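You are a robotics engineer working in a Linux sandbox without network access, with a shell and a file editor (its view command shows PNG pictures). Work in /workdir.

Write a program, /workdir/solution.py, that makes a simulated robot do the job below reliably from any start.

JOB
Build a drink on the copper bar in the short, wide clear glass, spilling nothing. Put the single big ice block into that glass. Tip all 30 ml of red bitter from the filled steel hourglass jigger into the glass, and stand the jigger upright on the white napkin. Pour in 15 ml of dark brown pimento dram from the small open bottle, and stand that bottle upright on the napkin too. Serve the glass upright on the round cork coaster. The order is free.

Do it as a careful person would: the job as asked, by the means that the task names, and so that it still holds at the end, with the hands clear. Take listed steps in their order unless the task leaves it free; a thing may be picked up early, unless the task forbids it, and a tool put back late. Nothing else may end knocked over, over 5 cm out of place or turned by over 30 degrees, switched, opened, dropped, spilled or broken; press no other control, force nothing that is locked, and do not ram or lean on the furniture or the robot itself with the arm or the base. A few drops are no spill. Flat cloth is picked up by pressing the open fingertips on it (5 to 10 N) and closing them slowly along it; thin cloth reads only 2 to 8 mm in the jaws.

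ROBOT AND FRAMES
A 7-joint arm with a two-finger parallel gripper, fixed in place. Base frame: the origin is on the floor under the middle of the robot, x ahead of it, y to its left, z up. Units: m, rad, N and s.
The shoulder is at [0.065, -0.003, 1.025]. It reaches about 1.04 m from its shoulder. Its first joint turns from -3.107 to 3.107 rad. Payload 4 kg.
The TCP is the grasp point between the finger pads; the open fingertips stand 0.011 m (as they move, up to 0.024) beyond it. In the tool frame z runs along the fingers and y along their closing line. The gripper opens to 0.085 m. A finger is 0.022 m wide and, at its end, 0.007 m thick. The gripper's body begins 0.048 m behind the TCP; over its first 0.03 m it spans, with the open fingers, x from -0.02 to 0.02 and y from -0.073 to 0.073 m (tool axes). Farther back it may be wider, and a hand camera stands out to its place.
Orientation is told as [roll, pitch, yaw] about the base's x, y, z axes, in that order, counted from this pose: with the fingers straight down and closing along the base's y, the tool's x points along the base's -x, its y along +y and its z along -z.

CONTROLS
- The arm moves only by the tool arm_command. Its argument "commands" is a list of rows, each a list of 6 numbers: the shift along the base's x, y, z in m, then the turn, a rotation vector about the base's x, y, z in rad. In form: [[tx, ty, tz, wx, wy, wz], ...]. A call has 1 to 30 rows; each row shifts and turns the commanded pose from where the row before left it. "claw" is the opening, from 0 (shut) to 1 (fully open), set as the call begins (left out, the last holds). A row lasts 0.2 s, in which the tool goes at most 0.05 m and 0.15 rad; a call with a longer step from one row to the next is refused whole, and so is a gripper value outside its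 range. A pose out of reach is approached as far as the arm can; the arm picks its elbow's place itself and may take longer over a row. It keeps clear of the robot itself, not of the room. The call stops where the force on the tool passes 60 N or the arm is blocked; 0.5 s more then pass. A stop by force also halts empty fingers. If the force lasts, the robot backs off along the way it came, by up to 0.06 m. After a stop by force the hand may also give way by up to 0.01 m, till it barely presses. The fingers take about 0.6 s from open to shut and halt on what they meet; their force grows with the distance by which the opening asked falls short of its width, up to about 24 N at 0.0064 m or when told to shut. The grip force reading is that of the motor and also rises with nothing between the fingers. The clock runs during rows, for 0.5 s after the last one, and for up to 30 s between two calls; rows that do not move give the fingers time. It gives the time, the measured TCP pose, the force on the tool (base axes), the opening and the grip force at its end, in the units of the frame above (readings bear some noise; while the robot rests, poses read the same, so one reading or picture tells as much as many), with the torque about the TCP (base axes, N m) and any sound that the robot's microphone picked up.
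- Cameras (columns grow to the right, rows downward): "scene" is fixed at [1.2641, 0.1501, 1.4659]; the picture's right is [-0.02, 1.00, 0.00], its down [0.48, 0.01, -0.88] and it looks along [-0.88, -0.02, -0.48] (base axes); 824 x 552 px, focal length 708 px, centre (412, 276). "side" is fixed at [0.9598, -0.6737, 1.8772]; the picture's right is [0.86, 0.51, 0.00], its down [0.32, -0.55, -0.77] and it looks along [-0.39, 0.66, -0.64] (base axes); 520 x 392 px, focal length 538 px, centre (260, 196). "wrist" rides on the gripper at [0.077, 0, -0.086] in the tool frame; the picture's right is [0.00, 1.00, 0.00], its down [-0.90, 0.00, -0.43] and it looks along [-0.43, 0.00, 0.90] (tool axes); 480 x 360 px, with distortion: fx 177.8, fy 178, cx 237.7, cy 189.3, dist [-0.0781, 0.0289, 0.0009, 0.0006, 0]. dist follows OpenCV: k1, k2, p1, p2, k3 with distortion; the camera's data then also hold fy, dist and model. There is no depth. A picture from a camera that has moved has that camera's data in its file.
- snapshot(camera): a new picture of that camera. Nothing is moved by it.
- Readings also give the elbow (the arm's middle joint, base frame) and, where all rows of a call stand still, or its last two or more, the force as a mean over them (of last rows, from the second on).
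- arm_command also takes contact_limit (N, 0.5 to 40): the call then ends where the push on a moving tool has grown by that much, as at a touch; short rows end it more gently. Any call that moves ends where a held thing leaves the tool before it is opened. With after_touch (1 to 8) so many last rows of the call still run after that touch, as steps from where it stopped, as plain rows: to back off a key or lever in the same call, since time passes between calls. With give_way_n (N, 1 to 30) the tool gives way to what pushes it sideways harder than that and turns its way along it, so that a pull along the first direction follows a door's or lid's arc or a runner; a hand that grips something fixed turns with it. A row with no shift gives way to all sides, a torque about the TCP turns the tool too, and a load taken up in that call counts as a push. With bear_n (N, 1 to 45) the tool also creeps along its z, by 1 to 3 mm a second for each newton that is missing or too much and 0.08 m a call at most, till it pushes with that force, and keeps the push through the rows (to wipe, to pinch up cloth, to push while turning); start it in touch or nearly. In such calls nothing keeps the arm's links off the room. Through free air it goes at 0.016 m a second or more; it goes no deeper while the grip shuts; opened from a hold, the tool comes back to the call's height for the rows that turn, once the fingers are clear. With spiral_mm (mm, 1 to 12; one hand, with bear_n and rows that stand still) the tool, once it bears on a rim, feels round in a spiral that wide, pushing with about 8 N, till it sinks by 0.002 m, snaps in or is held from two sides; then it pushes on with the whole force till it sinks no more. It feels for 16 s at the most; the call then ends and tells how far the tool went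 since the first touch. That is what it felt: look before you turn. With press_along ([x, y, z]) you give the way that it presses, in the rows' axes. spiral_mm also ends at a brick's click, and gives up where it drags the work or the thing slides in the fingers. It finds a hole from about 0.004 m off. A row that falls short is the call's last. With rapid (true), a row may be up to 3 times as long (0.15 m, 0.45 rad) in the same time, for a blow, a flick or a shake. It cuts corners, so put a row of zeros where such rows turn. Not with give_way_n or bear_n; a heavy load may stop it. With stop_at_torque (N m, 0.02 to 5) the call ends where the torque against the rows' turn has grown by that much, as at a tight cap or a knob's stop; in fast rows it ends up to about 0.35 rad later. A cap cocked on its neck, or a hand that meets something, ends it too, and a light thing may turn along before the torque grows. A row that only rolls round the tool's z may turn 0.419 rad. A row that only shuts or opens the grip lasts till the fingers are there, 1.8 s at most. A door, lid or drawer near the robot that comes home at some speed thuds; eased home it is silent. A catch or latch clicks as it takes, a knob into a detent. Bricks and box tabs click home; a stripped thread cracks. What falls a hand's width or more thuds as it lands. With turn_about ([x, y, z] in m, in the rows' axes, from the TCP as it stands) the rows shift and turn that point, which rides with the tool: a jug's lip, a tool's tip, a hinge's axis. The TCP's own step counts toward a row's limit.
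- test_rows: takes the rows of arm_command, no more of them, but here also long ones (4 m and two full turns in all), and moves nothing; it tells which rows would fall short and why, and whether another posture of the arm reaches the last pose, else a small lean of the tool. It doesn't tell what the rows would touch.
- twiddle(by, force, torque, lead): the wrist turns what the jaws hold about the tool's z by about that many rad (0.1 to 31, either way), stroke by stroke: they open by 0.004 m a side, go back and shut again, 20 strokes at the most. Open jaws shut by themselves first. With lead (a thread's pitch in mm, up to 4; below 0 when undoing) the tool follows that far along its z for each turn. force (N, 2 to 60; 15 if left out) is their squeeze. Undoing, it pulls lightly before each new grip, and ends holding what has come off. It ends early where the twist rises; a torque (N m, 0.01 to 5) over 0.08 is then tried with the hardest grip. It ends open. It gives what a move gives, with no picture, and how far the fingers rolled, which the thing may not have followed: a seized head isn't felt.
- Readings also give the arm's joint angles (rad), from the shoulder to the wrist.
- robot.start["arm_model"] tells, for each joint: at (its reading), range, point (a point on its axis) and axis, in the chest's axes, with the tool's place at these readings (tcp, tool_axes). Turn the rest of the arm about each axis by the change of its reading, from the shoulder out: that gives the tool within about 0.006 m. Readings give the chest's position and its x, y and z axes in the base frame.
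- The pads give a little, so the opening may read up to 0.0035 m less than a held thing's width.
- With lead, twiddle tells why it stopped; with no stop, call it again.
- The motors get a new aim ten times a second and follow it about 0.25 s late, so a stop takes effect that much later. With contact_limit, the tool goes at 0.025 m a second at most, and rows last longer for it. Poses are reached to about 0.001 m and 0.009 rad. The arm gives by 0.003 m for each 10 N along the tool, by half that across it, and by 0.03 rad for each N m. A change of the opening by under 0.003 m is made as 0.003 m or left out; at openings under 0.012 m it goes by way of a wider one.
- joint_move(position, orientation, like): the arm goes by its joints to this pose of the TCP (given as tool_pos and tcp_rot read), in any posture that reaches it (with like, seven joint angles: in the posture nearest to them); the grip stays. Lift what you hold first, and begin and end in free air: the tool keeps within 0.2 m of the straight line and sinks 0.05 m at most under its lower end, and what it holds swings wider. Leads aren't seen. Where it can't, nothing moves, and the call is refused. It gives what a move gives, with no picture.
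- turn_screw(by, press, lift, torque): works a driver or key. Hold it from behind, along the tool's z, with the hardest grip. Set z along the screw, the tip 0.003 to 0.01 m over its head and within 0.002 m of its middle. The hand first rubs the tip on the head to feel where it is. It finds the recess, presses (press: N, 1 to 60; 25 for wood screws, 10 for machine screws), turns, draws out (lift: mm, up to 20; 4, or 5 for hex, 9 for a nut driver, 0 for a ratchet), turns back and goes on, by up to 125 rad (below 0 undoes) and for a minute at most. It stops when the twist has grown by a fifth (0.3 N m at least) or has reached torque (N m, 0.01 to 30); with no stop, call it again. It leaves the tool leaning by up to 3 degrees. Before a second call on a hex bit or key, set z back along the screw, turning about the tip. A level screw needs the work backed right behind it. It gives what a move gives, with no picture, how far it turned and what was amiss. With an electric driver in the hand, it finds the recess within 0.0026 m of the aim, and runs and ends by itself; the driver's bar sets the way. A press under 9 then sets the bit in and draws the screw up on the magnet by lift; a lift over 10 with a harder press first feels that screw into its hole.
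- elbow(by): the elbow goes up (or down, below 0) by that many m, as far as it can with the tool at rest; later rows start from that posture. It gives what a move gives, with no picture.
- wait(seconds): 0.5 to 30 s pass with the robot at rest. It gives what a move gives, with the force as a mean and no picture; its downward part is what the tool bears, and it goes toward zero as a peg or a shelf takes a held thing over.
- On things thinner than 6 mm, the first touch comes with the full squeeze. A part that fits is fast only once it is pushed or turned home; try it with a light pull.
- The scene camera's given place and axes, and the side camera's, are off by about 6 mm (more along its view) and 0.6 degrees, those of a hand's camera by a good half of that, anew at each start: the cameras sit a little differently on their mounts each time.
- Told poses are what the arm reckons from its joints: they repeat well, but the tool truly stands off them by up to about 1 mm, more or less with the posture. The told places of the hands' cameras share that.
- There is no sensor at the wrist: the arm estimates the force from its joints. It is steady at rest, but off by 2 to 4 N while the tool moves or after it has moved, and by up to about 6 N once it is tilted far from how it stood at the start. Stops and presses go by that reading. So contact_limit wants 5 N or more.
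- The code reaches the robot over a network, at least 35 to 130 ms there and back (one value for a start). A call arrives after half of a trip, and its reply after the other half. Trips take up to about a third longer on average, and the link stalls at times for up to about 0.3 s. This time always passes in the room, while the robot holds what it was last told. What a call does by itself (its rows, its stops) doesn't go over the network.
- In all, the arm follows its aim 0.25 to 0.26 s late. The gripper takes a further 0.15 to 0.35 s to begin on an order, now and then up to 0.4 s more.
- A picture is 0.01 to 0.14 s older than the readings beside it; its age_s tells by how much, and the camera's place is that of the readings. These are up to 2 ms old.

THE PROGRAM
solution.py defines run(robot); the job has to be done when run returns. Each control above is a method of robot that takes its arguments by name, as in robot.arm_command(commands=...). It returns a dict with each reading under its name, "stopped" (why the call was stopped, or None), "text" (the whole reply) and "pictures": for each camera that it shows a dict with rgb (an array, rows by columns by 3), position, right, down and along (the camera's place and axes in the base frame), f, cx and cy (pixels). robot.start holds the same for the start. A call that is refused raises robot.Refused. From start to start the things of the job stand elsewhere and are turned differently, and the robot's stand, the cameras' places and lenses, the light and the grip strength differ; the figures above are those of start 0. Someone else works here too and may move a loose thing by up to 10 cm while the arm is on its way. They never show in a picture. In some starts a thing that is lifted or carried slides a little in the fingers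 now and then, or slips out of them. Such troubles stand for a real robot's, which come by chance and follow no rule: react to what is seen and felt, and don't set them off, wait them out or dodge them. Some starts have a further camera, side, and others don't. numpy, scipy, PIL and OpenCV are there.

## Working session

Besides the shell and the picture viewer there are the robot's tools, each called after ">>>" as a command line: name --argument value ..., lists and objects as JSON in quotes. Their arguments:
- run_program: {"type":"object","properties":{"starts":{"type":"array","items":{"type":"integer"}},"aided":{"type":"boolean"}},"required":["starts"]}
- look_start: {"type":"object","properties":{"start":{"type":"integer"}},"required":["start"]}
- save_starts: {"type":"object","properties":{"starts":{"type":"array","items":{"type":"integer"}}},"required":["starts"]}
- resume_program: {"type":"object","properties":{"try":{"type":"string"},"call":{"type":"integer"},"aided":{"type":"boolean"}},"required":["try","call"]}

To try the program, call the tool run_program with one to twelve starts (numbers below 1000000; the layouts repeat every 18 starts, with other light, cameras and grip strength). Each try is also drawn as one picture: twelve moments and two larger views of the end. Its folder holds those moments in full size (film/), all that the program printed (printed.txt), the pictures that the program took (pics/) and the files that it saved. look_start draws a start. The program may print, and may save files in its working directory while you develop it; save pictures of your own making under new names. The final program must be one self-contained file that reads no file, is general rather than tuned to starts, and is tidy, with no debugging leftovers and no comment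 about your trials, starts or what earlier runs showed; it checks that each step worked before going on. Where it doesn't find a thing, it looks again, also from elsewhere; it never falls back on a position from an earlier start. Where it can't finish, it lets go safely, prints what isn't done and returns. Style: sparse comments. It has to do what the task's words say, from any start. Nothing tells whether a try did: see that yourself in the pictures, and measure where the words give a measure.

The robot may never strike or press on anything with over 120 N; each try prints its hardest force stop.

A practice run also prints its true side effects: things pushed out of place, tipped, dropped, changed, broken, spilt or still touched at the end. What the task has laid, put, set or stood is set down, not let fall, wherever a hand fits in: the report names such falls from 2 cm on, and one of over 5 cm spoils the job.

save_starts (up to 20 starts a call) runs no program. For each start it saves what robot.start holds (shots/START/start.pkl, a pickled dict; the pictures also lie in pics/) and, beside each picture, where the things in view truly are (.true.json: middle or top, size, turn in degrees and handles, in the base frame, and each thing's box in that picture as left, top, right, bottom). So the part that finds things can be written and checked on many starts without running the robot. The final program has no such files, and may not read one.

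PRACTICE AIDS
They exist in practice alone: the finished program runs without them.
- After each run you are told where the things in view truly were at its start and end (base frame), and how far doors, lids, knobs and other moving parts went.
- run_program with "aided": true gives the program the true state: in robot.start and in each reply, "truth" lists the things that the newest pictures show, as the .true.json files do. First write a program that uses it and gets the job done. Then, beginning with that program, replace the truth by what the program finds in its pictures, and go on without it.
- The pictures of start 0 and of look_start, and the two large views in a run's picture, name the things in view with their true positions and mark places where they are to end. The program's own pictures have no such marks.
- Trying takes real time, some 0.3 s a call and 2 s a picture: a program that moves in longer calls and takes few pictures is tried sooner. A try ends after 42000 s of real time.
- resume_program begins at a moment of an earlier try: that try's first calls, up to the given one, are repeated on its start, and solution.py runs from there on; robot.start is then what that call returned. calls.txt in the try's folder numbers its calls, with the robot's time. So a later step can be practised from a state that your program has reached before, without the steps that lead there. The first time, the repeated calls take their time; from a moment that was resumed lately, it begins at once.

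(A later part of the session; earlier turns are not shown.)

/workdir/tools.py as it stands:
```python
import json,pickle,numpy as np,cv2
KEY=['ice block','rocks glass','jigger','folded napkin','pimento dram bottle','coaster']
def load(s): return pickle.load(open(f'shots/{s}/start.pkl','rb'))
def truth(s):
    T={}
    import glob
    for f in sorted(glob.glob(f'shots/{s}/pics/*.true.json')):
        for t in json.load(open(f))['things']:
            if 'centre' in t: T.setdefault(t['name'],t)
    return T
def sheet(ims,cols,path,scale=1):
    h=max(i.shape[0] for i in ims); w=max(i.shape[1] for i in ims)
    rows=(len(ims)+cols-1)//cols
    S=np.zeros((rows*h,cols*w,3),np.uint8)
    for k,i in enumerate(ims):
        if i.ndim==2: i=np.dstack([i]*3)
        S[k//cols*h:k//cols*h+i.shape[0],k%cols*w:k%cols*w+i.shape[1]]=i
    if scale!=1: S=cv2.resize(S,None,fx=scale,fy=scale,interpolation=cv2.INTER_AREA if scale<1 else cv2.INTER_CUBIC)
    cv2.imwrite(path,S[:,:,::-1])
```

```bash
cd /workdir; ls runs/* runs/002_start0/*; cat runs/002_start0/calls.txt; cut -c1-300 runs/002_start0/printed.txt | head -60
```

```text
runs/002_start0/calls.txt
runs/002_start0/film.png
runs/002_start0/out.pkl
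runs/002_start0/printed.txt
runs/002_start0/solution.py

runs/002_start0:
calls.txt
film
film.png
out.pkl
pics
printed.txt
solution.py

runs/002_start0/film:
00_0s.png
01_0s.png
02_6s.png
03_6s.png
04_6s.png
05_6s.png
06_12s.png
07_12s.png
08_12s.png
09_12s.png
10_12s.png
11_12s.png

runs/002_start0/pics:
000_scene.json
000_scene.png
000_side.json
000_side.png
000_wrist.json
000_wrist.png
003_wrist.json
003_wrist.png
005_wrist.json
005_wrist.png
008_wrist.json
008_wrist.png
011_wrist.json
011_wrist.png
014_wrist.json
014_wrist.png
1 1.2 s arm_command
2 2.3 s arm_command
3 2.4 s snapshot
4 4.6 s arm_command
5 4.7 s snapshot
6 6.1 s arm_command
7 6.2 s snapshot
8 7.7 s arm_command
9 9.3 s arm_command
10 9.4 s snapshot
11 11.8 s arm_command
12 11.9 s snapshot
13 12.1 s test_rows
['Refused', 'start']
[{'name': 'ice block', 'centre': [0.704, 0.167, 0.976], 'size': [0.046, 0.046, 0.062], 'yaw': -93.0, 'tilt': 0, 'foot_top_z': [0.945, 1.007]}, {'name': 'rocks glass', 'top': [0.421, 0.162, 0.957], 'size': [0.052, 0.052], 'yaw': 90.0}, {'name': 'jigger', 'centre': [0.375, 0.298, 1.006], 'size': [0.04
t: 1.2
tool_pos: [0.363, 0.3183, 1.252]
tcp_rot: [0.005, -0.005, 0.0]
force: [-1.3, 0.9, 0.4]
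wrist_torque: [-0.19, -0.07, -0.03]
width: 0.0852
gripper_force: 0.3
joint angles: [0.841, 0.387, 0.075, 0.695, -0.031, 2.053, 2.354]
elbow: [0.17, 0.1148, 1.4139]
out of reach, approached as far as the arm can: row 3 (row 3: joint 6 at its end (1 is at the shoulder); short by 0.01 m and 0.017 rad)
joints allow a turn about the tool's z of: [5.411, -0.698]
chest position: [-0.0001, 0.0001, 1.0249]
chest axes: [[1.0, -0.0001, 0.0], [0.0001, 1.0, 0.0], [0.0, 0.0, 1.0]]
['stopped', 'text', 't', 'tool_pos', 'tcp_rot', 'force', 'wrist_torque', 'width', 'gripper_force', 'joint angles', 'elbow', 'out of reach, approached as far as the arm can', "joints allow a turn about the tool's z of", 'chest position', 'chest axes', 'truth', 'pictures'] []
t: 2.3
tool_pos: [0.42, 0.31, 1.2409]
tcp_rot: [0.017, -0.012, -0.002]
force: [0.0, 0.5, 1.0]
wrist_torque: [-0.07, 0.07, 0.0]
width: 0.0852
gripper_force: 0.0
joint angles: [0.75, 0.475, 0.12, 0.593, -0.07, 2.054, 2.463]
elbow: [0.2048, 0.128, 1.3989]
out of reach, approached as far as the arm can: row 2 (row 2: joint 6 at its end (1 is at the shoulder); short by 0.012 m and 0.017 rad)
joints allow a turn about the tool's z of: [5.585, -0.698]
chest position: [-0.0001, 0.0001, 1.0249]
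chest axes: [[1.0, 0.0, 0.0], [0.0, 1.0, 0.0], [0.0, 0.0, 1.0]]
['stopped', 'text', 't', 'tool_pos', 'tcp_rot', 'force', 'wrist_torque', 'width', 'gripper_force', 'joint angles', 'elbow', 'out of reach, approached as far as the arm can', "joints allow a turn about the tool's z of", 'chest position', 'chest axes', 'truth', 'pictures'] []
taken ['stopped', 'text', 'taken', 'truth', 'pictures']
t: 4.6
tool_pos: [0.559, 0.1598, 1.1599]
tcp_rot: [0.004, -0.002, 0.002]
force: [-0.2, -0.6, -0.2]
mean force: [0.03, -0.56, -0.12]
wrist_torque: [0.08, -0.05, -0.22]
width: 0.0852
gripper_force: 0.0
joint angles: [0.356, 0.55, 0.124, 0.744, -0.07, 1.848, 2.873]
elbow: [0.269, 0.0723, 1.383]
joints allow a turn about the tool's z of: [6.283, -0.175]
chest position: [-0.0001, 0.0001, 1.0249]
chest axes: [[1.0, 0.0, 0.0], [0.0, 1.0, 0.0], [0.0, 0.0, 1.0]]
['stopped', 'text', 't', 'tool_pos', 'tcp_rot', 'force', 'mean force', 'wrist_torque', 'width', 'gripper_force', 'joint angles', 'elbow', "joints allow a turn about the tool's z of", 'chest position', 'chest axes', 'truth', 'pictures'] []
taken ['stopped', 'text', 'taken', 'truth', 'pictures']
t: 6.1
tool_pos: [0.5203, 0.1601, 1.1002]
tcp_rot: [0.004, -0.002, 0.0]
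force: [0.0, -0.4, 1.3]
mean force: [0.31, -0.27, 0.18]
wrist_torque: [0.18, 0.06, -0.02]
width: 0.0852
gripper_force: 0.1
joint angles: [0.389, 0.419, 0.099, 1.15, -0.044, 1.571, 2.843]
elbow: [0.2212, 0.06, 1.4089]
joints allow a turn about the tool's z of: [6.283, -0.349]
chest position: [-0.0001, 0.0001, 1.0249]
chest axes: [[1.0, 0.0, 0.0], [0.0, 1.0, 0.0], [0.0, 0.0, 1.0]]
['stopped', 'text', 't', 'tool_pos', 'tcp_rot', 'force', 'mean force', 'wrist_torque', 'width', 'gripper_force', 'joint angles', 'elbow', "joints allow a turn about the tool's z of", 'chest position', 'chest axes', 'truth', 'pictures'] []
```

View /workdir/runs/002_start0/film.png

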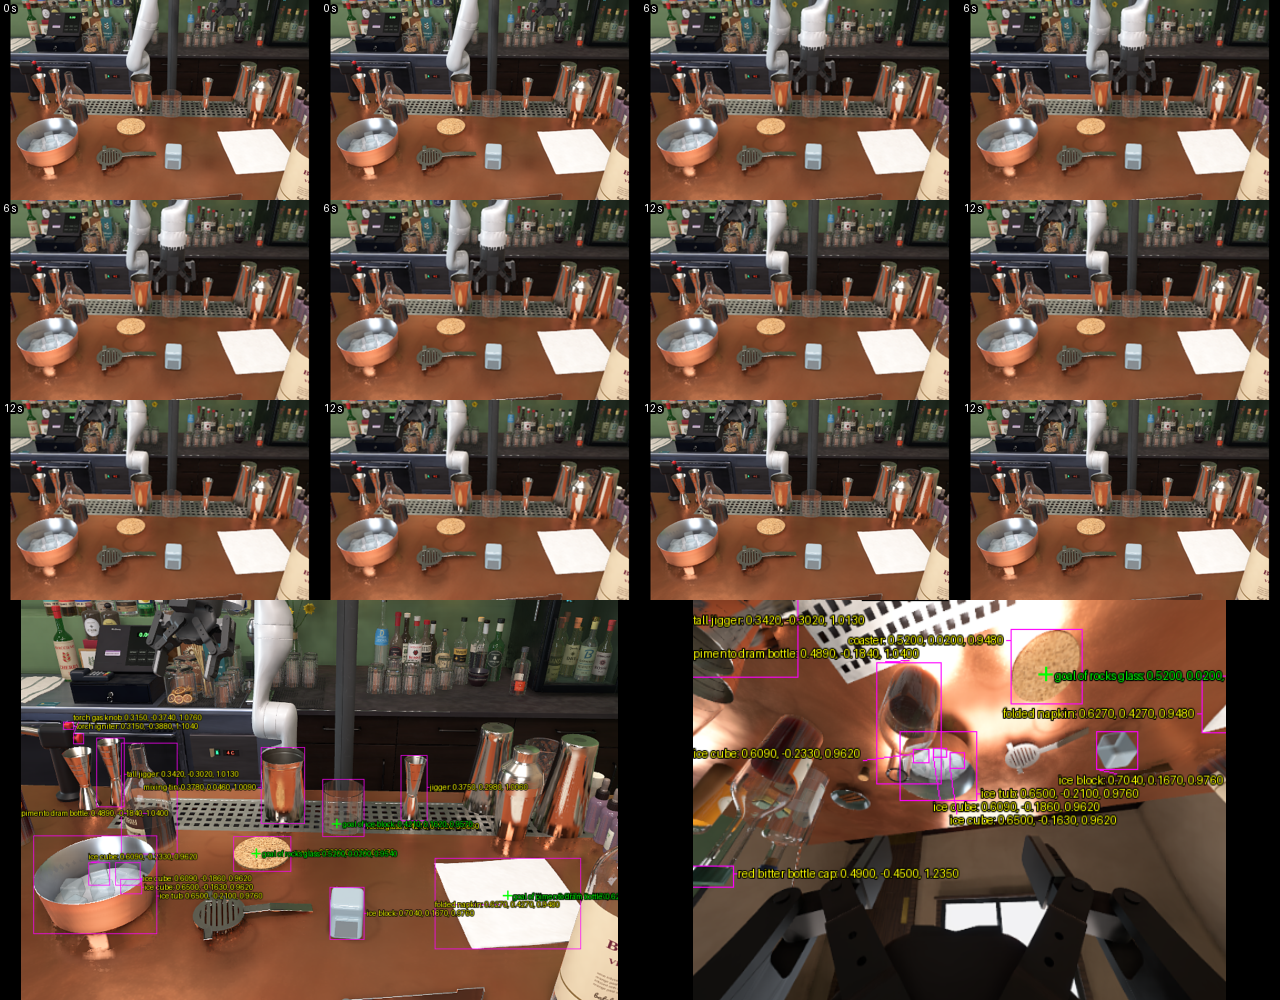

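```bash
cd /workdir; python3 -c "
from tools import *
o=pickle.load(open('runs/002_start0/out.pkl','rb'))
sheet([r['pictures']['wrist']['rgb'] for r in o[1:]],2,'v/a.png',1.6)
im=cv2.imread('shots/3/pics/000_scene.png')[:,:,::-1]
a=cv2.resize(im[0:180,130:330],None,fx=3,fy=3,interpolation=cv2.INTER_CUBIC)
im=cv2.imread('shots/8/pics/000_scene.png')[:,:,::-1]
b=cv2.resize(im[60:240,170:370],None,fx=3,fy=3,interpolation=cv2.INTER_CUBIC)
im=cv2.imread('shots/13/pics/000_scene.png')[:,:,::-1]
c=cv2.resize(im[0:180,470:670],None,fx=3,fy=3,interpolation=cv2.INTER_CUBIC)
g=lambda im:(255*(im/255.)**0.6).astype(np.uint8)
sheet([g(a),g(b),g(c)],3,'v/b.png',0.8)
"; tail -42 runs/002_start0/printed.txt | cut -c1-200 | grep -v "^\['stop"
```

```text
force: [1.3, 1.2, 0.0]
wrist_torque: [-0.17, 0.19, -0.02]
width: 0.0852
gripper_force: 0.0
joint angles: [0.339, 0.515, 0.002, 0.572, 0.007, 2.051, 2.81]
elbow: [0.258, 0.0641, 1.3912]
out of reach, approached as far as the arm can: row 4 (row 4: joint 6 at its end (1 is at the shoulder); short by 0.023 m and 0.0 rad)
joints allow a turn about the tool's z of: [5.934, -0.349]
chest position: [-0.0001, 0.0001, 1.0249]
chest axes: [[1.0, 0.0, 0.0], [0.0, 1.0, 0.0], [0.0, 0.0, 1.0]]
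t: 9.3
tool_pos: [0.5366, 0.0088, 1.2346]
tcp_rot: [-0.002, -0.011, -0.005]
force: [1.0, 1.2, 0.0]
wrist_torque: [-0.24, 0.14, -0.06]
width: 0.0852
gripper_force: 0.0
joint angles: [-0.066, 0.494, -0.227, 0.597, 0.124, 2.049, 3.06]
elbow: [0.257, -0.0191, 1.396]
out of reach, approached as far as the arm can: row 5 (row 5: joint 6, 7 at its end (1 is at the shoulder); short by 0.039 m and 0.017 rad)
joints allow a turn about the tool's z of: [6.283, 0.0]
chest position: [-0.0001, 0.0001, 1.0249]
chest axes: [[1.0, -0.0001, 0.0], [0.0001, 1.0, 0.0], [0.0, 0.0, 1.0]]
taken ['stopped', 'text', 'taken', 'truth', 'pictures']
t: 11.8
tool_pos: [0.4495, -0.0995, 1.2506]
tcp_rot: [0.0, -0.599, -0.299]
force: [0.7, 0.2, 0.7]
mean force: [0.6, -0.17, 0.33]
wrist_torque: [-0.09, 0.12, 0.04]
width: 0.0852
gripper_force: 0.1
joint angles: [-0.182, -0.19, 0.026, 1.541, 0.059, 1.194, 3.047]
elbow: [-0.019, 0.0089, 1.4379]
joints allow a turn about the tool's z of: [3.316, 0.0]
chest position: [-0.0001, 0.0001, 1.0249]
chest axes: [[1.0, 0.0, 0.0], [0.0, 1.0, 0.0], [0.0, 0.0, 1.0]]
taken ['stopped', 'text', 'taken', 'truth', 'pictures']
{'stopped': None, 'text': 'every row is in reach', 'every row is in reach': '', 'truth': [{'name': 'ice block', 'centre': [0.704, 0.167, 0.976], 'size': [0.046, 0.046, 0.062], 'yaw': -93.0, 'tilt': 0,
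```

View /workdir/v/a.png

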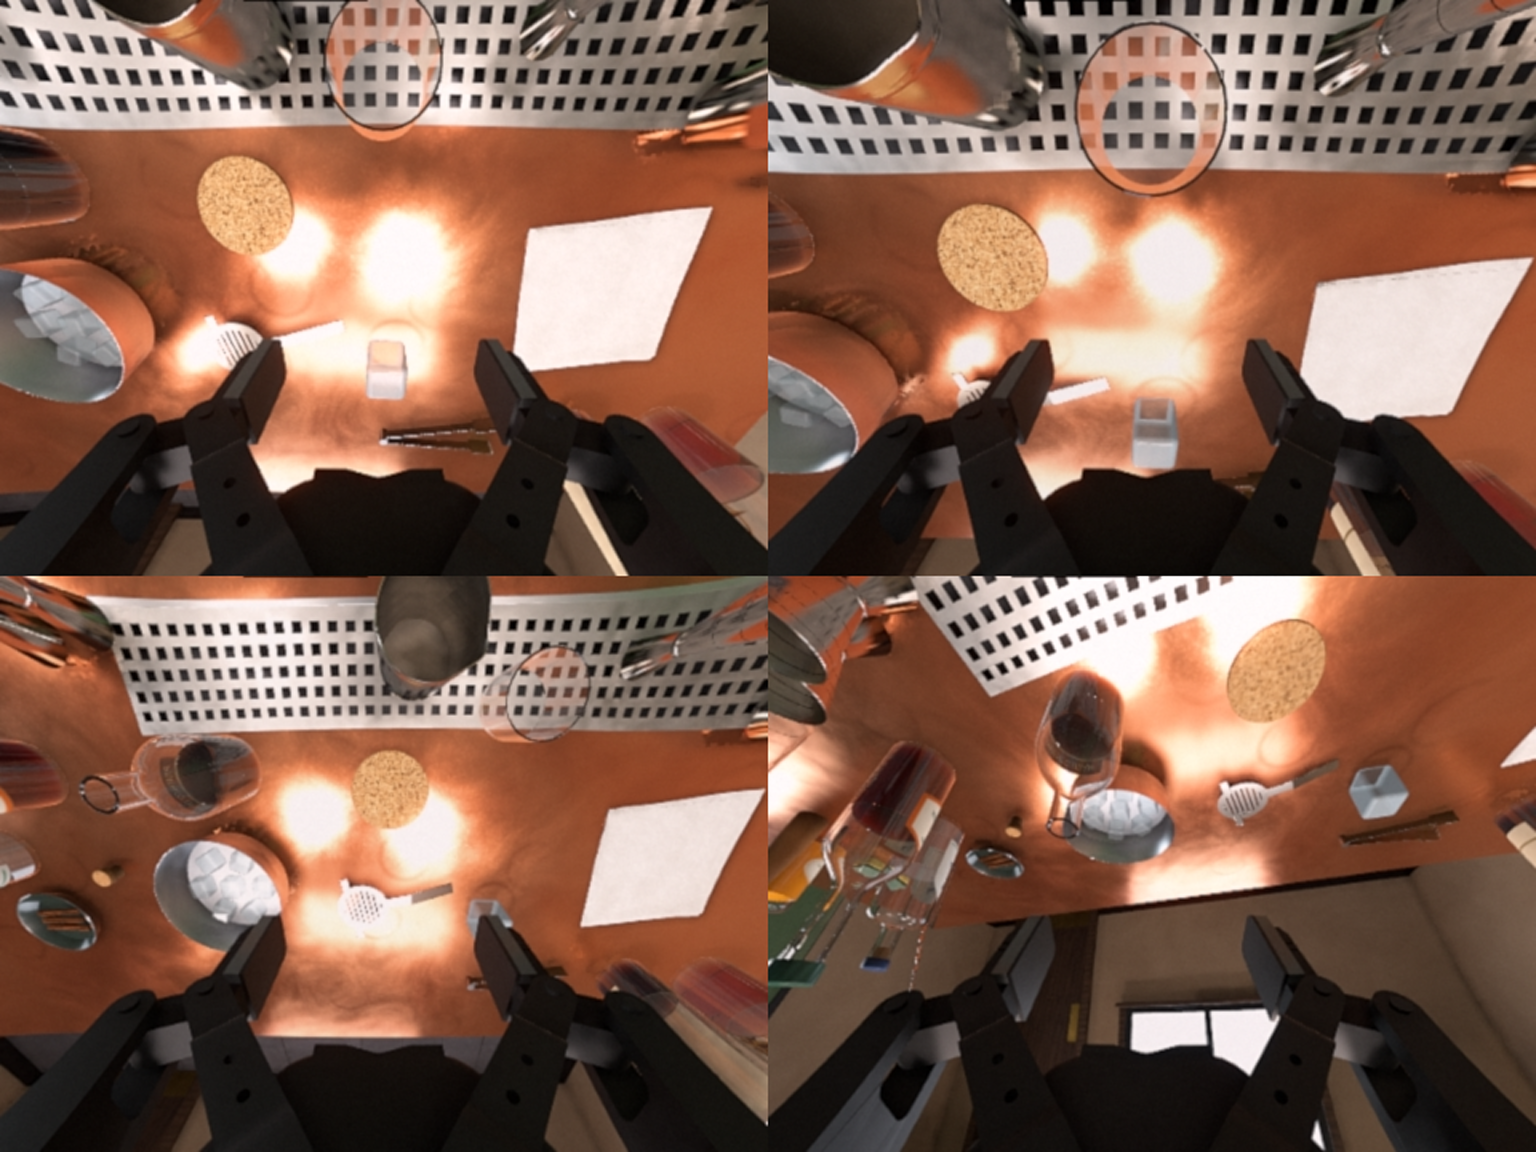

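View /workdir/v/b.png

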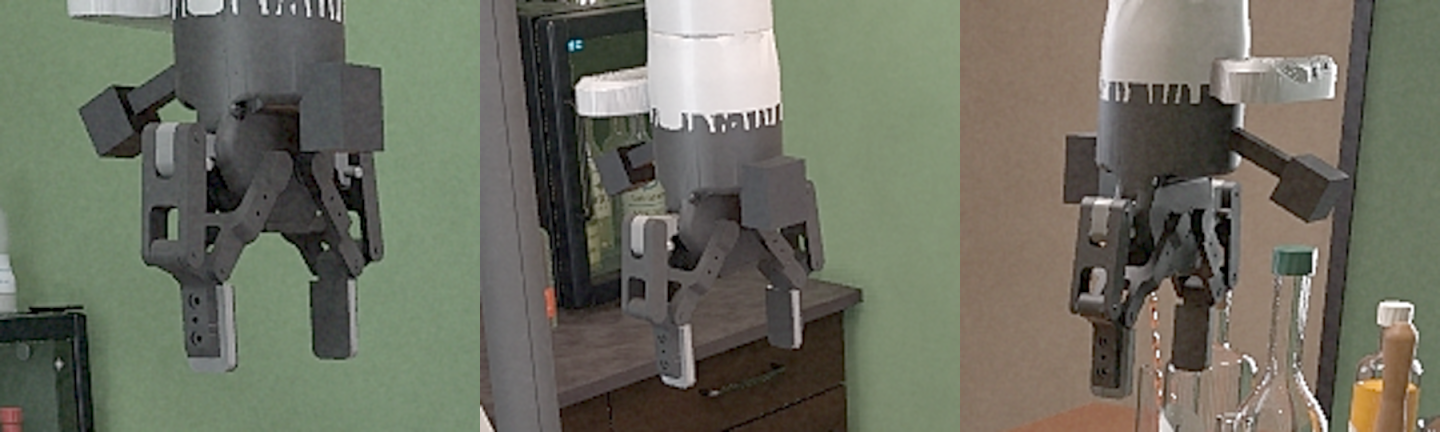

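```bash
cd /workdir; mkdir -p exp; cat > exp/base.py <<'E'
import numpy as np, pickle, cv2, time
from scipy.spatial.transform import Rotation as Rot
np.set_printoptions(precision=4,suppress=True,linewidth=200)
R0=np.diag([-1.,1,-1]); D=np.radians
def rv(w): return cv2.Rodrigues(np.asarray(w,float))[0]
def vr(R): return Rot.from_matrix(R).as_rotvec()
def ori(az,pitch): return rv([0,0,az])@rv([0,-pitch,0])@np.diag([1.,-1,-1])
class Kin:
    def __init__(s,start):
        m=start['arm_model']; c=np.array(start['chest position'])
        s.q0=np.array(m['at']); s.lim=np.array(m['range']); s.pt=np.array(m['point'])+c
        s.ax=np.array(m['axis']); s.ax/=np.linalg.norm(s.ax,axis=1)[:,None]
        s.p0=np.array(m['tcp'])+c
        s.R0=Rot.from_matrix(np.array(m['tool_axes']).T).as_matrix()
    def fk(s,q):
        R=np.eye(3);t=np.zeros(3);P=np.zeros((7,3));A=np.zeros((7,3))
        for i in range(7):
            P[i]=R@s.pt[i]+t;A[i]=R@s.ax[i]
            Ri=rv(s.ax[i]*(q[i]-s.q0[i])); t=t+R@(s.pt[i]-Ri@s.pt[i]); R=R@Ri
        return R@s.p0+t,R@s.R0,P,A
    def ik(s,q,p,R,it=20):
        q=np.array(q,float)
        for _ in range(it):
            pp,RR,P,A=s.fk(q); e=np.r_[p-pp,vr(R@RR.T)]
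            if np.abs(e).max()<2e-4: return q,True
            J=np.r_[np.cross(A,pp-P).T,A.T]
            dq=J.T@np.linalg.solve(J@J.T+1e-5*np.eye(6),e)
            q=np.clip(q+dq*min(1,0.4/np.abs(dq).max()),s.lim[:,0],s.lim[:,1])
        return q,False
    def follow(s,q,poses):
        Q=[];ok=True
        for p,R in poses:
            q,o=s.ik(q,p,R);Q.append(q);ok&=o
        return np.array(Q),ok
def line(a,b,v=0.035,w=0.11):
    d=np.asarray(b[0])-a[0]; r=vr(b[1]@a[1].T)
    n=int(max(np.linalg.norm(d)/v,np.linalg.norm(r)/w)*1.25)+2
    sp=np.minimum(1,np.minimum(np.arange(n)+0.5,n-0.5-np.arange(n))/max(1,n*0.2)); u=np.cumsum(sp)/sp.sum()
    return [(a[0]+d*k,rv(r*k)@a[1]) for k in u]
class Arm:
    def __init__(s,robot):
        s.robot=robot; s.r=robot.start; s.out=[]; s.truth={}
        s.kin=Kin(pickle.load(open('/workdir/shots/0/start.pkl','rb'))) if 'arm_model' not in s.r else Kin(s.r)
        s.note(s.r); s.cmd=s.pose(); s.verbose=True
    def note(s,r):
        for t in r.get('truth') or []:
            if 'centre' in t: s.truth[t['name']]=t
    def T(s,n): return np.array(s.truth[n]['centre'])
    def pose(s): return np.array(s.r['tool_pos']),Rot.from_euler('xyz',s.r['tcp_rot']).as_matrix()@R0
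    def q(s): return np.array(s.r['joint angles'])
    def show(s,tag=''):
        r=s.r;p,R=s.pose()
        print(tag,'t',r['t'],'p',p,'err',(p-s.cmd[0])*1e3,vr(R@s.cmd[1].T)*1e3,'F',r.get('mean force',r['force']),'T',r['wrist_torque'],'w',r['width'],r['gripper_force'],'q',r['joint angles'],r['stopped'] or '',[l for l in r['text'].split('\n') if not l.startswith(('t:','tool_pos','tcp_rot','force','mean force','wrist_t','width','gripper_f','joint','elbow','chest'))])
    def rows(s,poses,still=0,meas=True,**k):
        a=s.pose() if meas else s.cmd; rows=[]
        for b in poses:
            rows.append([float(x) for x in np.r_[b[0]-a[0],vr(b[1]@a[1].T)]]); a=b
        rows+=[[0.]*6]*still
        for i in range(0,len(rows),30):
            s.r=s.robot.arm_command(commands=rows[i:i+30],**k); s.note(s.r)
            if s.r['stopped']: break
        s.cmd=a
        if s.verbose: s.show()
    def go(s,p,R=None,v=0.035,w=0.11,still=0,**k):
        a=s.pose(); R=s.cmd[1] if R is None else R
        s.rows(line(a,(np.array(p,float),R),v,w),still,**k)
    def grip(s,c,n=5): s.rows([],n,claw=c)
    def snap(s,cam='wrist',tag=''):
        r=s.robot.snapshot(camera=cam); s.note(r); p=r['pictures'][cam]; p=dict(p); p.update(tag=tag,cam=cam,read={k:v for k,v in s.r.items() if k not in('pictures','truth','text')},truth=dict(s.truth)); s.out.append(p); return p
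    def save(s): pickle.dump(s.out,open('out.pkl','wb'))
E
cat > mk.sh <<'E'
#!/bin/bash
cat exp/base.py exp/$1.py > solution.py
E
chmod +x mk.sh
cat > exp/e1.py <<'E'
def run(robot):
    a=Arm(robot)
    p,R=a.pose()
    a.go([0.35,0.25,1.22],R)
    a.go([0.35,0.25,1.22],ori(D(100),0)); a.go([0.35,0.25,1.22],ori(D(30),0))
    def mv(p,R):
        Q,ok=a.kin.follow(a.q(),line(a.pose(),(np.array(p),R))); print('pred',Q[-1],ok); a.go(p,R,still=2)
    # bottle and jigger from the side
    mv([0.40,-0.05,1.22],ori(D(-45),D(50))); a.snap()
    mv([0.42,-0.11,1.12],ori(D(-45),D(70))); a.snap()
    mv([0.50,-0.05,1.10],ori(D(-95),D(70))); a.snap()
    mv([0.50,-0.08,1.05],ori(D(-95),D(75))); a.snap()
    mv([0.50,-0.05,1.2],ori(D(-70),D(50)))
    mv([0.45,0.1,1.2],ori(D(0),D(30))); a.snap()
    print('fine steps')
    p,R=a.cmd
    for i in range(10):
        a.r=robot.arm_command(commands=[[0,0,0,0,0.002,0]]); a.show()
    for i in range(5):
        a.r=robot.arm_command(commands=[[0.0003,0,0,0,0,0]]); a.show()
    for i in range(3):
        a.r=robot.arm_command(commands=[[0,0,0,0,0,0]]*5); a.show()
    mv([0.37,0.298,1.12],ori(D(20),D(30))); a.snap()
    mv([0.34,0.23,1.10],ori(D(60),D(55))); a.snap()
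    a.save()
E
./mk.sh e1
```

```text
(no output)
```

>>> run_program --starts '[0]'

```text
start 0: the program ran to its end; ended at 52 s after 36 calls; force stops 0; side effects: none; picture: runs/003_start0/film.png
truly, at the start (base frame, m): ice block middle [0.704, 0.167, 0.976], turned -93.0 degrees; rocks glass top [0.421, 0.162, 0.957], turned 90.0 degrees; jigger middle [0.375, 0.298, 1.006], turned 153.0 degrees; rocks glass middle [0.421, 0.162, 0.986], turned 90.0 degrees; folded napkin middle [0.627, 0.427, 0.948], turned -83.0 degrees; pimento dram bottle middle [0.489, -0.184, 1.04], turned 33.0 degrees; coaster middle [0.52, 0.02, 0.948], turned 166.0 degrees; medium shaker tin middle [0.325, 0.457, 1.03], turned 90.0 degrees; shaker lid middle [0.434, 0.478, 1.082], turned 90.0 degrees; cobbler shaker middle [0.435, 0.478, 0.998], turned 90.0 degrees; cut mixing glass middle [0.325, 0.554, 1.013], turned 90.0 degrees; large shaker tin middle [0.404, 0.58, 1.034], turned 90.0 degrees; salt tube cap middle [0.365, 0.646, 1.026], turned 90.0 degrees; dropper cap middle [0.415, 0.641, 1.005], turned 90.0 degrees; salt tube middle [0.365, 0.646, 0.989], turned 90.0 degrees; dropper cap middle [0.455, 0.644, 1.005], turned 110.0 degrees
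truly, at the end (base frame, m): ice block middle [0.704, 0.167, 0.976], turned -93.0 degrees; rocks glass top [0.421, 0.162, 0.957], turned 90.0 degrees; jigger middle [0.375, 0.298, 1.006], turned 153.0 degrees; rocks glass middle [0.421, 0.162, 0.986], turned 90.0 degrees; folded napkin middle [0.627, 0.427, 0.948], turned -83.0 degrees; pimento dram bottle middle [0.489, -0.184, 1.04], turned 33.0 degrees; coaster middle [0.52, 0.02, 0.948], turned 166.0 degrees; mixing tin middle [0.378, 0.046, 1.009], turned 90.0 degrees; medium shaker tin middle [0.325, 0.457, 1.03], turned 90.0 degrees; shaker lid middle [0.434, 0.478, 1.082], turned 90.0 degrees; cobbler shaker middle [0.435, 0.478, 0.998], turned 90.0 degrees; cut mixing glass middle [0.325, 0.554, 1.013], turned 90.0 degrees; large shaker tin middle [0.404, 0.58, 1.034], turned 90.0 degrees; salt tube cap middle [0.365, 0.646, 1.026], turned 90.0 degrees; dropper cap middle [0.415, 0.641, 1.005], turned 90.0 degrees; salt tube middle [0.365, 0.646, 0.989], turned 90.0 degrees
truly, parts that move: torch gas knob turns from 0 (shut) to 90 (open) degrees: 0 at the start, 0 to 0 on the way, 0 at the end; torch igniter slides from 0 (shut) to 4 (open) mm: -0 at the start, -0 to -0 on the way, -0 at the end
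.01] w 0.0852 0.0 q [0.709, -0.14, 0.258, 1.614, 0.265, 1.208, -0.48]  []
 t 36.2 p [0.4496 0.1    1.1999] err [-0.4 -0.  -0.1] [-2.6252 17.5967  0.1155] F [0.9, 1.5, 0.0] T [-0.2, 0.14, 0.01] w 0.0852 0.1 q [0.709, -0.14, 0.258, 1.614, 0.265, 1.208, -0.48]  []
 t 37.0 p [0.4496 0.1    1.1999] err [-0.4 -0.  -0.1] [-2.6252 17.5967  0.1155] F [0.9, 1.5, 0.1] T [-0.2, 0.13, 0.0] w 0.0852 0.0 q [0.709, -0.14, 0.258, 1.614, 0.265, 1.208, -0.48]  []
 t 37.8 p [0.4496 0.1    1.1999] err [-0.4 -0.  -0.1] [-2.6252 17.5967  0.1155] F [0.9, 1.4, 0.1] T [-0.19, 0.14, -0.01] w 0.0852 0.1 q [0.709, -0.14, 0.258, 1.614, 0.265, 1.208, -0.48]  []
 t 38.6 p [0.4496 0.1    1.1999] err [-0.4 -0.  -0.1] [-2.6252 17.5967  0.1155] F [0.8, 1.4, 0.0] T [-0.19, 0.13, 0.0] w 0.0852 0.1 q [0.709, -0.14, 0.258, 1.614, 0.265, 1.208, -0.48]  []
 t 39.4 p [0.4508 0.1    1.1997] err [ 0.8 -0.  -0.3] [-2.6252 17.5967  0.1155] F [0.5, 1.1, 0.2] T [-0.17, 0.13, 0.03] w 0.0852 0.0 q [0.707, -0.136, 0.26, 1.613, 0.264, 1.208, -0.478]  []
 t 40.1 p [0.4507 0.1    1.1997] err [ 0.7 -0.  -0.3] [-2.6252 17.5967  0.1155] F [0.4, 1.1, 0.2] T [-0.17, 0.11, 0.03] w 0.0852 0.0 q [0.707, -0.136, 0.26, 1.613, 0.264, 1.208, -0.478]  []
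 t 40.9 p [0.4507 0.1    1.1998] err [ 0.7 -0.  -0.2] [-2.6252 17.5967  0.1155] F [0.4, 1.2, 0.2] T [-0.18, 0.11, 0.01] w 0.0852 0.1 q [0.707, -0.136, 0.26, 1.613, 0.264, 1.208, -0.478]  []
 t 42.5 p [0.4507 0.1    1.1997] err [ 0.7 -0.  -0.3] [-2.6252 17.5967  0.1155] F [0.38, 1.15, 0.22] T [-0.19, 0.11, 0.01] w 0.0852 0.1 q [0.707, -0.136, 0.26, 1.613, 0.264, 1.208, -0.478]  []
 t 44.1 p [0.4507 0.1    1.1997] err [ 0.7 -0.  -0.3] [-2.6252 17.5967  0.1155] F [0.39, 1.16, 0.21] T [-0.18, 0.13, 0.03] w 0.0852 0.1 q [0.707, -0.136, 0.26, 1.613, 0.264, 1.208, -0.478]  []
 t 45.7 p [0.4507 0.1    1.1997] err [ 0.7 -0.  -0.3] [-2.6252 17.5967  0.1155] F [0.38, 1.16, 0.22] T [-0.19, 0.12, 0.02] w 0.0852 0.0 q [0.707, -0.136, 0.26, 1.613, 0.264, 1.208, -0.478]  []
pred [ 0.9196 -0.0317 -0.0533  1.7855  0.3574  0.9801 -0.7629] True
 t 48.7 p [0.3703 0.298  1.1191] err [ 0.3  0.  -0.9] [ 2.5232  5.795  -4.9831] F [2.23, 1.45, 1.16] T [-0.25, 0.21, -0.09] w 0.0852 0.0 q [0.888, -0.03, -0.08, 1.784, 0.349, 0.981, -0.761]  []
pred [ 1.4319 -0.5889  0.7547  2.3828  0.0326  0.305   0.4447] True
 t 52.0 p [0.34   0.2302 1.0998] err [ 0.   0.2 -0.2] [-4.5436 -2.0334  0.6669] F [2.54, -0.17, 0.43] T [-0.18, 0.13, 0.11] w 0.0852 0.0 q [1.454, -0.597, 0.754, 2.381, 0.113, 0.309, 0.361]  []
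```

```bash
cd /workdir; cut -c1-260 runs/003_start0/printed.txt | head -24; python3 -c "
from tools import *
o=pickle.load(open('runs/003_start0/out.pkl','rb'))
sheet([r['rgb'] for r in o[1:]],3,'v/a.png',1.1)
"
```

```text
 t 1.9 p [0.3499 0.2501 1.2196] err [-0.1  0.1 -0.4] [ 0. -0. -1.] F [-0.8, 1.0, 1.1] T [-0.14, 0.0, -0.11] w 0.0852 0.0 q [0.74, 0.195, 0.049, 1.08, -0.012, 1.868, 2.442]  []
 t 5.9 p [0.3503 0.2501 1.22  ] err [0.3 0.1 0. ] [-0.8689  4.9239  0.2634] F [0.1, 0.9, 0.1] T [-0.16, 0.02, -0.12] w 0.0852 0.0 q [0.836, 0.197, 0.182, 1.075, -0.038, 1.874, 1.075]  []
 t 9.5 p [0.3499 0.2502 1.2197] err [-0.1  0.2 -0.3] [-1.4974  2.5996 -2.0061] F [1.0, 0.5, -0.7] T [-0.03, 0.13, -0.12] w 0.0852 0.1 q [0.974, 0.199, 0.37, 1.084, -0.075, 1.874, -0.112]  []
pred [ 0.8741 -0.2652  0.1933  1.8707  0.9236  1.4718 -1.5392] True
 t 14.3 p [ 0.3995 -0.0497  1.2201] err [-0.5  0.3  0.1] [-6.4206  4.4678  2.6078] F [0.22, 2.35, 0.26] T [-0.21, 0.26, -0.09] w 0.0852 0.0 q [0.895, -0.265, 0.204, 1.873, 0.929, 1.48, -1.539]  []
pred [ 0.7967 -0.1173  0.2222  2.4476  1.4687  1.2014 -2.2744] True
 t 16.6 p [ 0.4201 -0.1102  1.1199] err [ 0.1 -0.2 -0.1] [4.8272 0.4327 1.257 ] F [2.48, 0.61, 2.41] T [0.05, 0.42, -0.15] w 0.0852 0.2 q [0.775, -0.12, 0.206, 2.447, 1.468, 1.194, -2.271]  []
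pred [ 0.6626  0.6483  0.3185  1.4613  0.8576  1.716  -2.1805] True
 t 19.9 p [ 0.5007 -0.0501  1.0996] err [ 0.7 -0.1 -0.4] [-0.5893 -3.3785 -4.1325] F [1.52, -0.4, 2.85] T [0.37, 0.02, -0.45] w 0.0852 0.1 q [0.674, 0.653, 0.342, 1.457, 0.848, 1.71, -2.176]  []
pred [ 0.6522  0.7434  0.3583  1.5798  0.8873  1.5995 -2.3063] True
 t 21.8 p [ 0.4994 -0.0801  1.05  ] err [-0.6 -0.1  0. ] [-6.1635 -1.4962  1.2038] F [1.61, 0.35, 3.74] T [0.75, 0.0, -0.22] w 0.0852 0.0 q [0.658, 0.745, 0.365, 1.583, 0.887, 1.599, -2.311]  []
pred [ 0.6328  0.2046  0.2378  1.4902  0.8244  1.5291 -1.6902] True
 t 24.7 p [ 0.501  -0.05    1.2008] err [1.  0.  0.8] [-1.4245  2.8997  3.3071] F [2.01, 1.95, -0.63] T [-0.29, 0.26, -0.33] w 0.0852 0.1 q [0.635, 0.206, 0.243, 1.485, 0.824, 1.531, -1.681]  []
pred [ 0.7295 -0.1512  0.2681  1.6312  0.2822  1.189  -0.4977] True
 t 28.9 p [0.4495 0.1    1.1998] err [-0.5 -0.  -0.2] [-1.7315 -0.4026  0.5923] F [0.46, 1.97, 1.0] T [-0.32, 0.0, 0.0] w 0.0852 0.1 q [0.709, -0.15, 0.25, 1.632, 0.279, 1.189, -0.496]  []
fine steps
 t 29.8 p [0.4495 0.1    1.1997] err [-0.5 -0.  -0.3] [-3.4638 -0.4005 -2.408 ] F [0.5, 2.0, 0.9] T [-0.34, 0.01, -0.01] w 0.0852 0.0 q [0.709, -0.15, 0.25, 1.632, 0.281, 1.189, -0.496]  []
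 t 30.6 p [0.4495 0.1    1.1998] err [-0.5 -0.  -0.2] [-3.4638 -0.4005 -2.408 ] F [0.5, 1.9, 0.8] T [-0.33, 0.01, 0.0] w 0.0852 0.1 q [0.709, -0.15, 0.25, 1.632, 0.281, 1.189, -0.496]  []
 t 31.4 p [0.4495 0.0998 1.1998] err [-0.5 -0.2 -0.2] [-2.6028  8.5993 -1.8962] F [0.5, 2.4, 0.6] T [-0.35, 0.07, -0.08] w 0.0852 0.1 q [0.709, -0.145, 0.255, 1.623, 0.272, 1.199, -0.489]  []
 t 32.2 p [0.4496 0.1    1.1998] err [-0.4 -0.  -0.2] [-2.6114  8.5967  0.1038] F [0.6, 2.4, 0.5] T [-0.36, 0.08, -0.08] w 0.0852 0.1 q [0.709, -0.145, 0.255, 1.623, 0.272, 1.199, -0.489]  []
 t 33.0 p [0.4496 0.1    1.1999] err [-0.4 -0.  -0.1] [-2.6028  8.5993 -1.8962] F [0.5, 2.4, 0.6] T [-0.36, 0.07, -0.07] w 0.0852 0.0 q [0.709, -0.145, 0.255, 1.623, 0.272, 1.199, -0.489]  []
 t 33.8 p [0.4496 0.1    1.1999] err [-0.4 -0.  -0.1] [-2.6028  8.5993 -1.8962] F [0.6, 2.4, 0.5] T [-0.36, 0.09, -0.07] w 0.0852 0.1 q [0.709, -0.145, 0.255, 1.623, 0.272, 1.199, -0.489]  []
 t 34.6 p [0.4497 0.1    1.2001] err [-0.3 -0.   0.1] [-2.6252 17.5967  0.1155] F [0.8, 1.4, 0.1] T [-0.19, 0.13, 0.0] w 0.0852 0.1 q [0.709, -0.14, 0.258, 1.614, 0.265, 1.21, -0.48]  []
 t 35.4 p [0.4496 0.1    1.1999] err [-0.4 -0.  -0.1] [-2.6252 17.5967  0.1155] F [0.9, 1.5, 0.0] T [-0.2, 0.14, 0.01] w 0.0852 0.0 q [0.709, -0.14, 0.258, 1.614, 0.265, 1.208, -0.48]  []
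```

View /workdir/v/a.png

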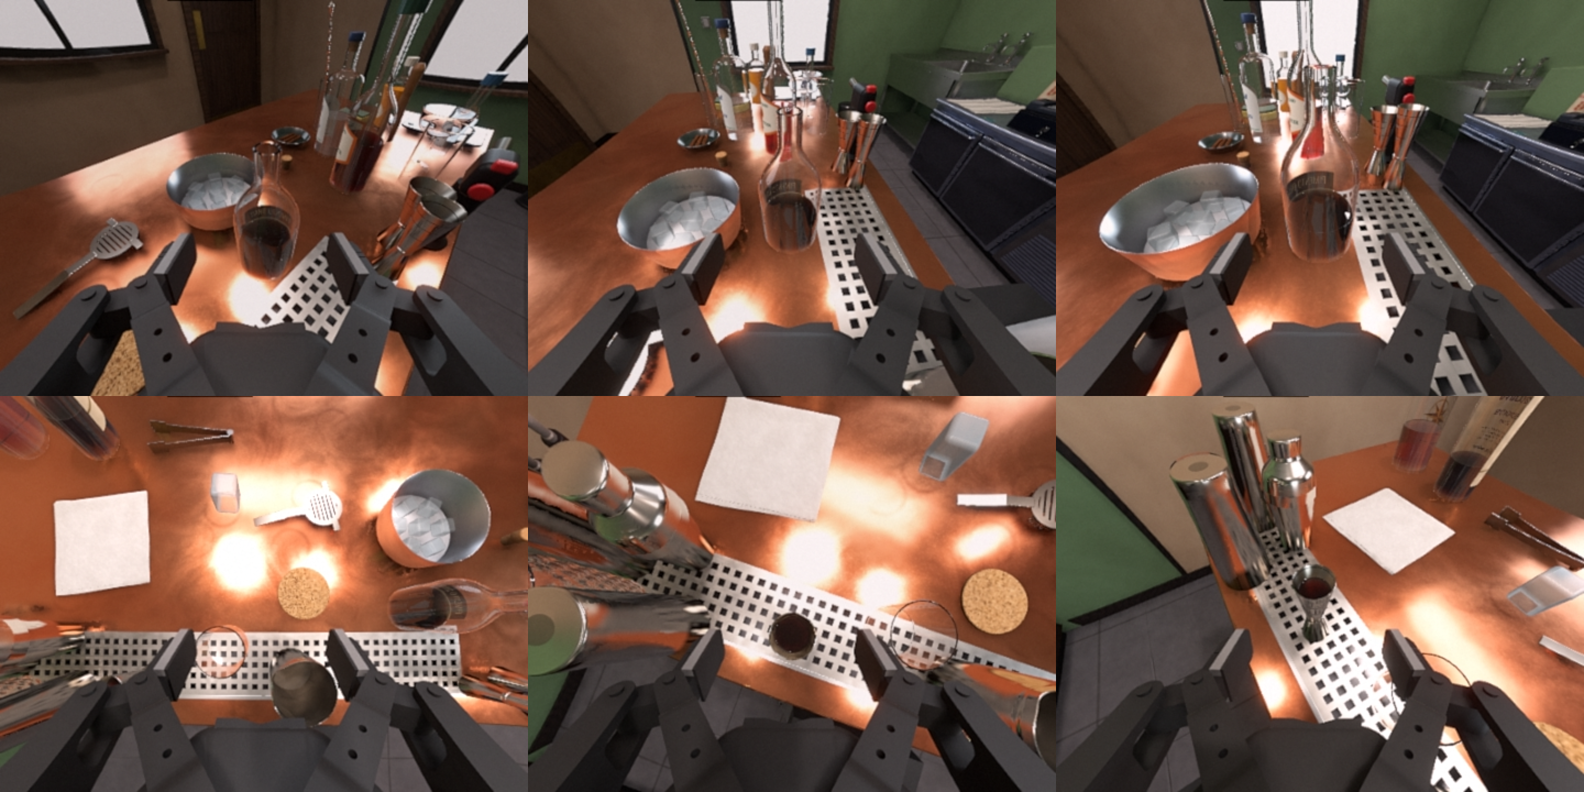

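```bash
cd /workdir; cat >> tools.py <<'E'
def proj(c,P):
    P=np.asarray(P,float)-c['position']; z=P@c['along']; x=P@c['right']/z; y=P@c['down']/z
    if 'dist' in c:
        k1,k2,p1,p2,k3=c['dist']; r=x*x+y*y; g=1+r*(k1+r*(k2+r*k3))
        x,y=x*g+2*p1*x*y+p2*(r+2*x*x),y*g+p1*(r+2*y*y)+2*p2*x*y
    return np.stack([c['cx']+c['f']*x,c['cy']+c.get('fy',c['f'])*y],-1)
def billboard(c,xy,z0,z1,hw,res=0.00033,grid=True,gam=0.7):
    d=np.r_[xy,0]-c['position']; d[2]=0; d/=np.linalg.norm(d); r=np.array([d[1],-d[0],0])
    u=np.arange(-hw,hw,res); z=np.arange(z1,z0,-res)
    P=np.r_[xy,0.945]+u[None,:,None]*r+z[:,None,None]*np.array([0,0,1.])
    uv=proj(c,P).astype(np.float32)
    im=cv2.remap(c['rgb'],uv[...,0],uv[...,1],cv2.INTER_CUBIC)
    im=(255*(im/255.)**gam).astype(np.uint8)
    if grid:
        for k in np.arange(np.ceil(z0*100),z1*100):
            y=int((z1-k/100)/res); cv2.line(im,(0,y),(12,y),(0,255,0),1); cv2.putText(im,str(int(k*10)),(14,y+4),0,0.35,(0,255,0))
            for j in np.arange(np.ceil(-hw*100),hw*100): im[min(y,len(im)-1),min(int((j/100+hw)/res),im.shape[1]-1)]=(0,255,0) if j else (255,255,0)
    return im
E
python3 -c "
from tools import *
ims=[]
for s in (3,16,0,4):
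    c=load(s)['pictures']['scene'];T=truth(s)
    ims.append(billboard(c,T['pimento dram bottle']['centre'][:2],-0.02,0.21,0.06,0.0003))
sheet(ims,4,'v/a.png')
ims=[]
for s,n in ((4,'jigger'),(1,'jigger'),(4,'rocks glass'),(0,'rocks glass')):
    c=load(s)['pictures']['scene'];T=truth(s)
    ims.append(billboard(c,T[n]['centre'][:2],-0.025,0.14,0.05,0.00025))
sheet(ims,4,'v/b.png')
"
```

```text
(no output)
```

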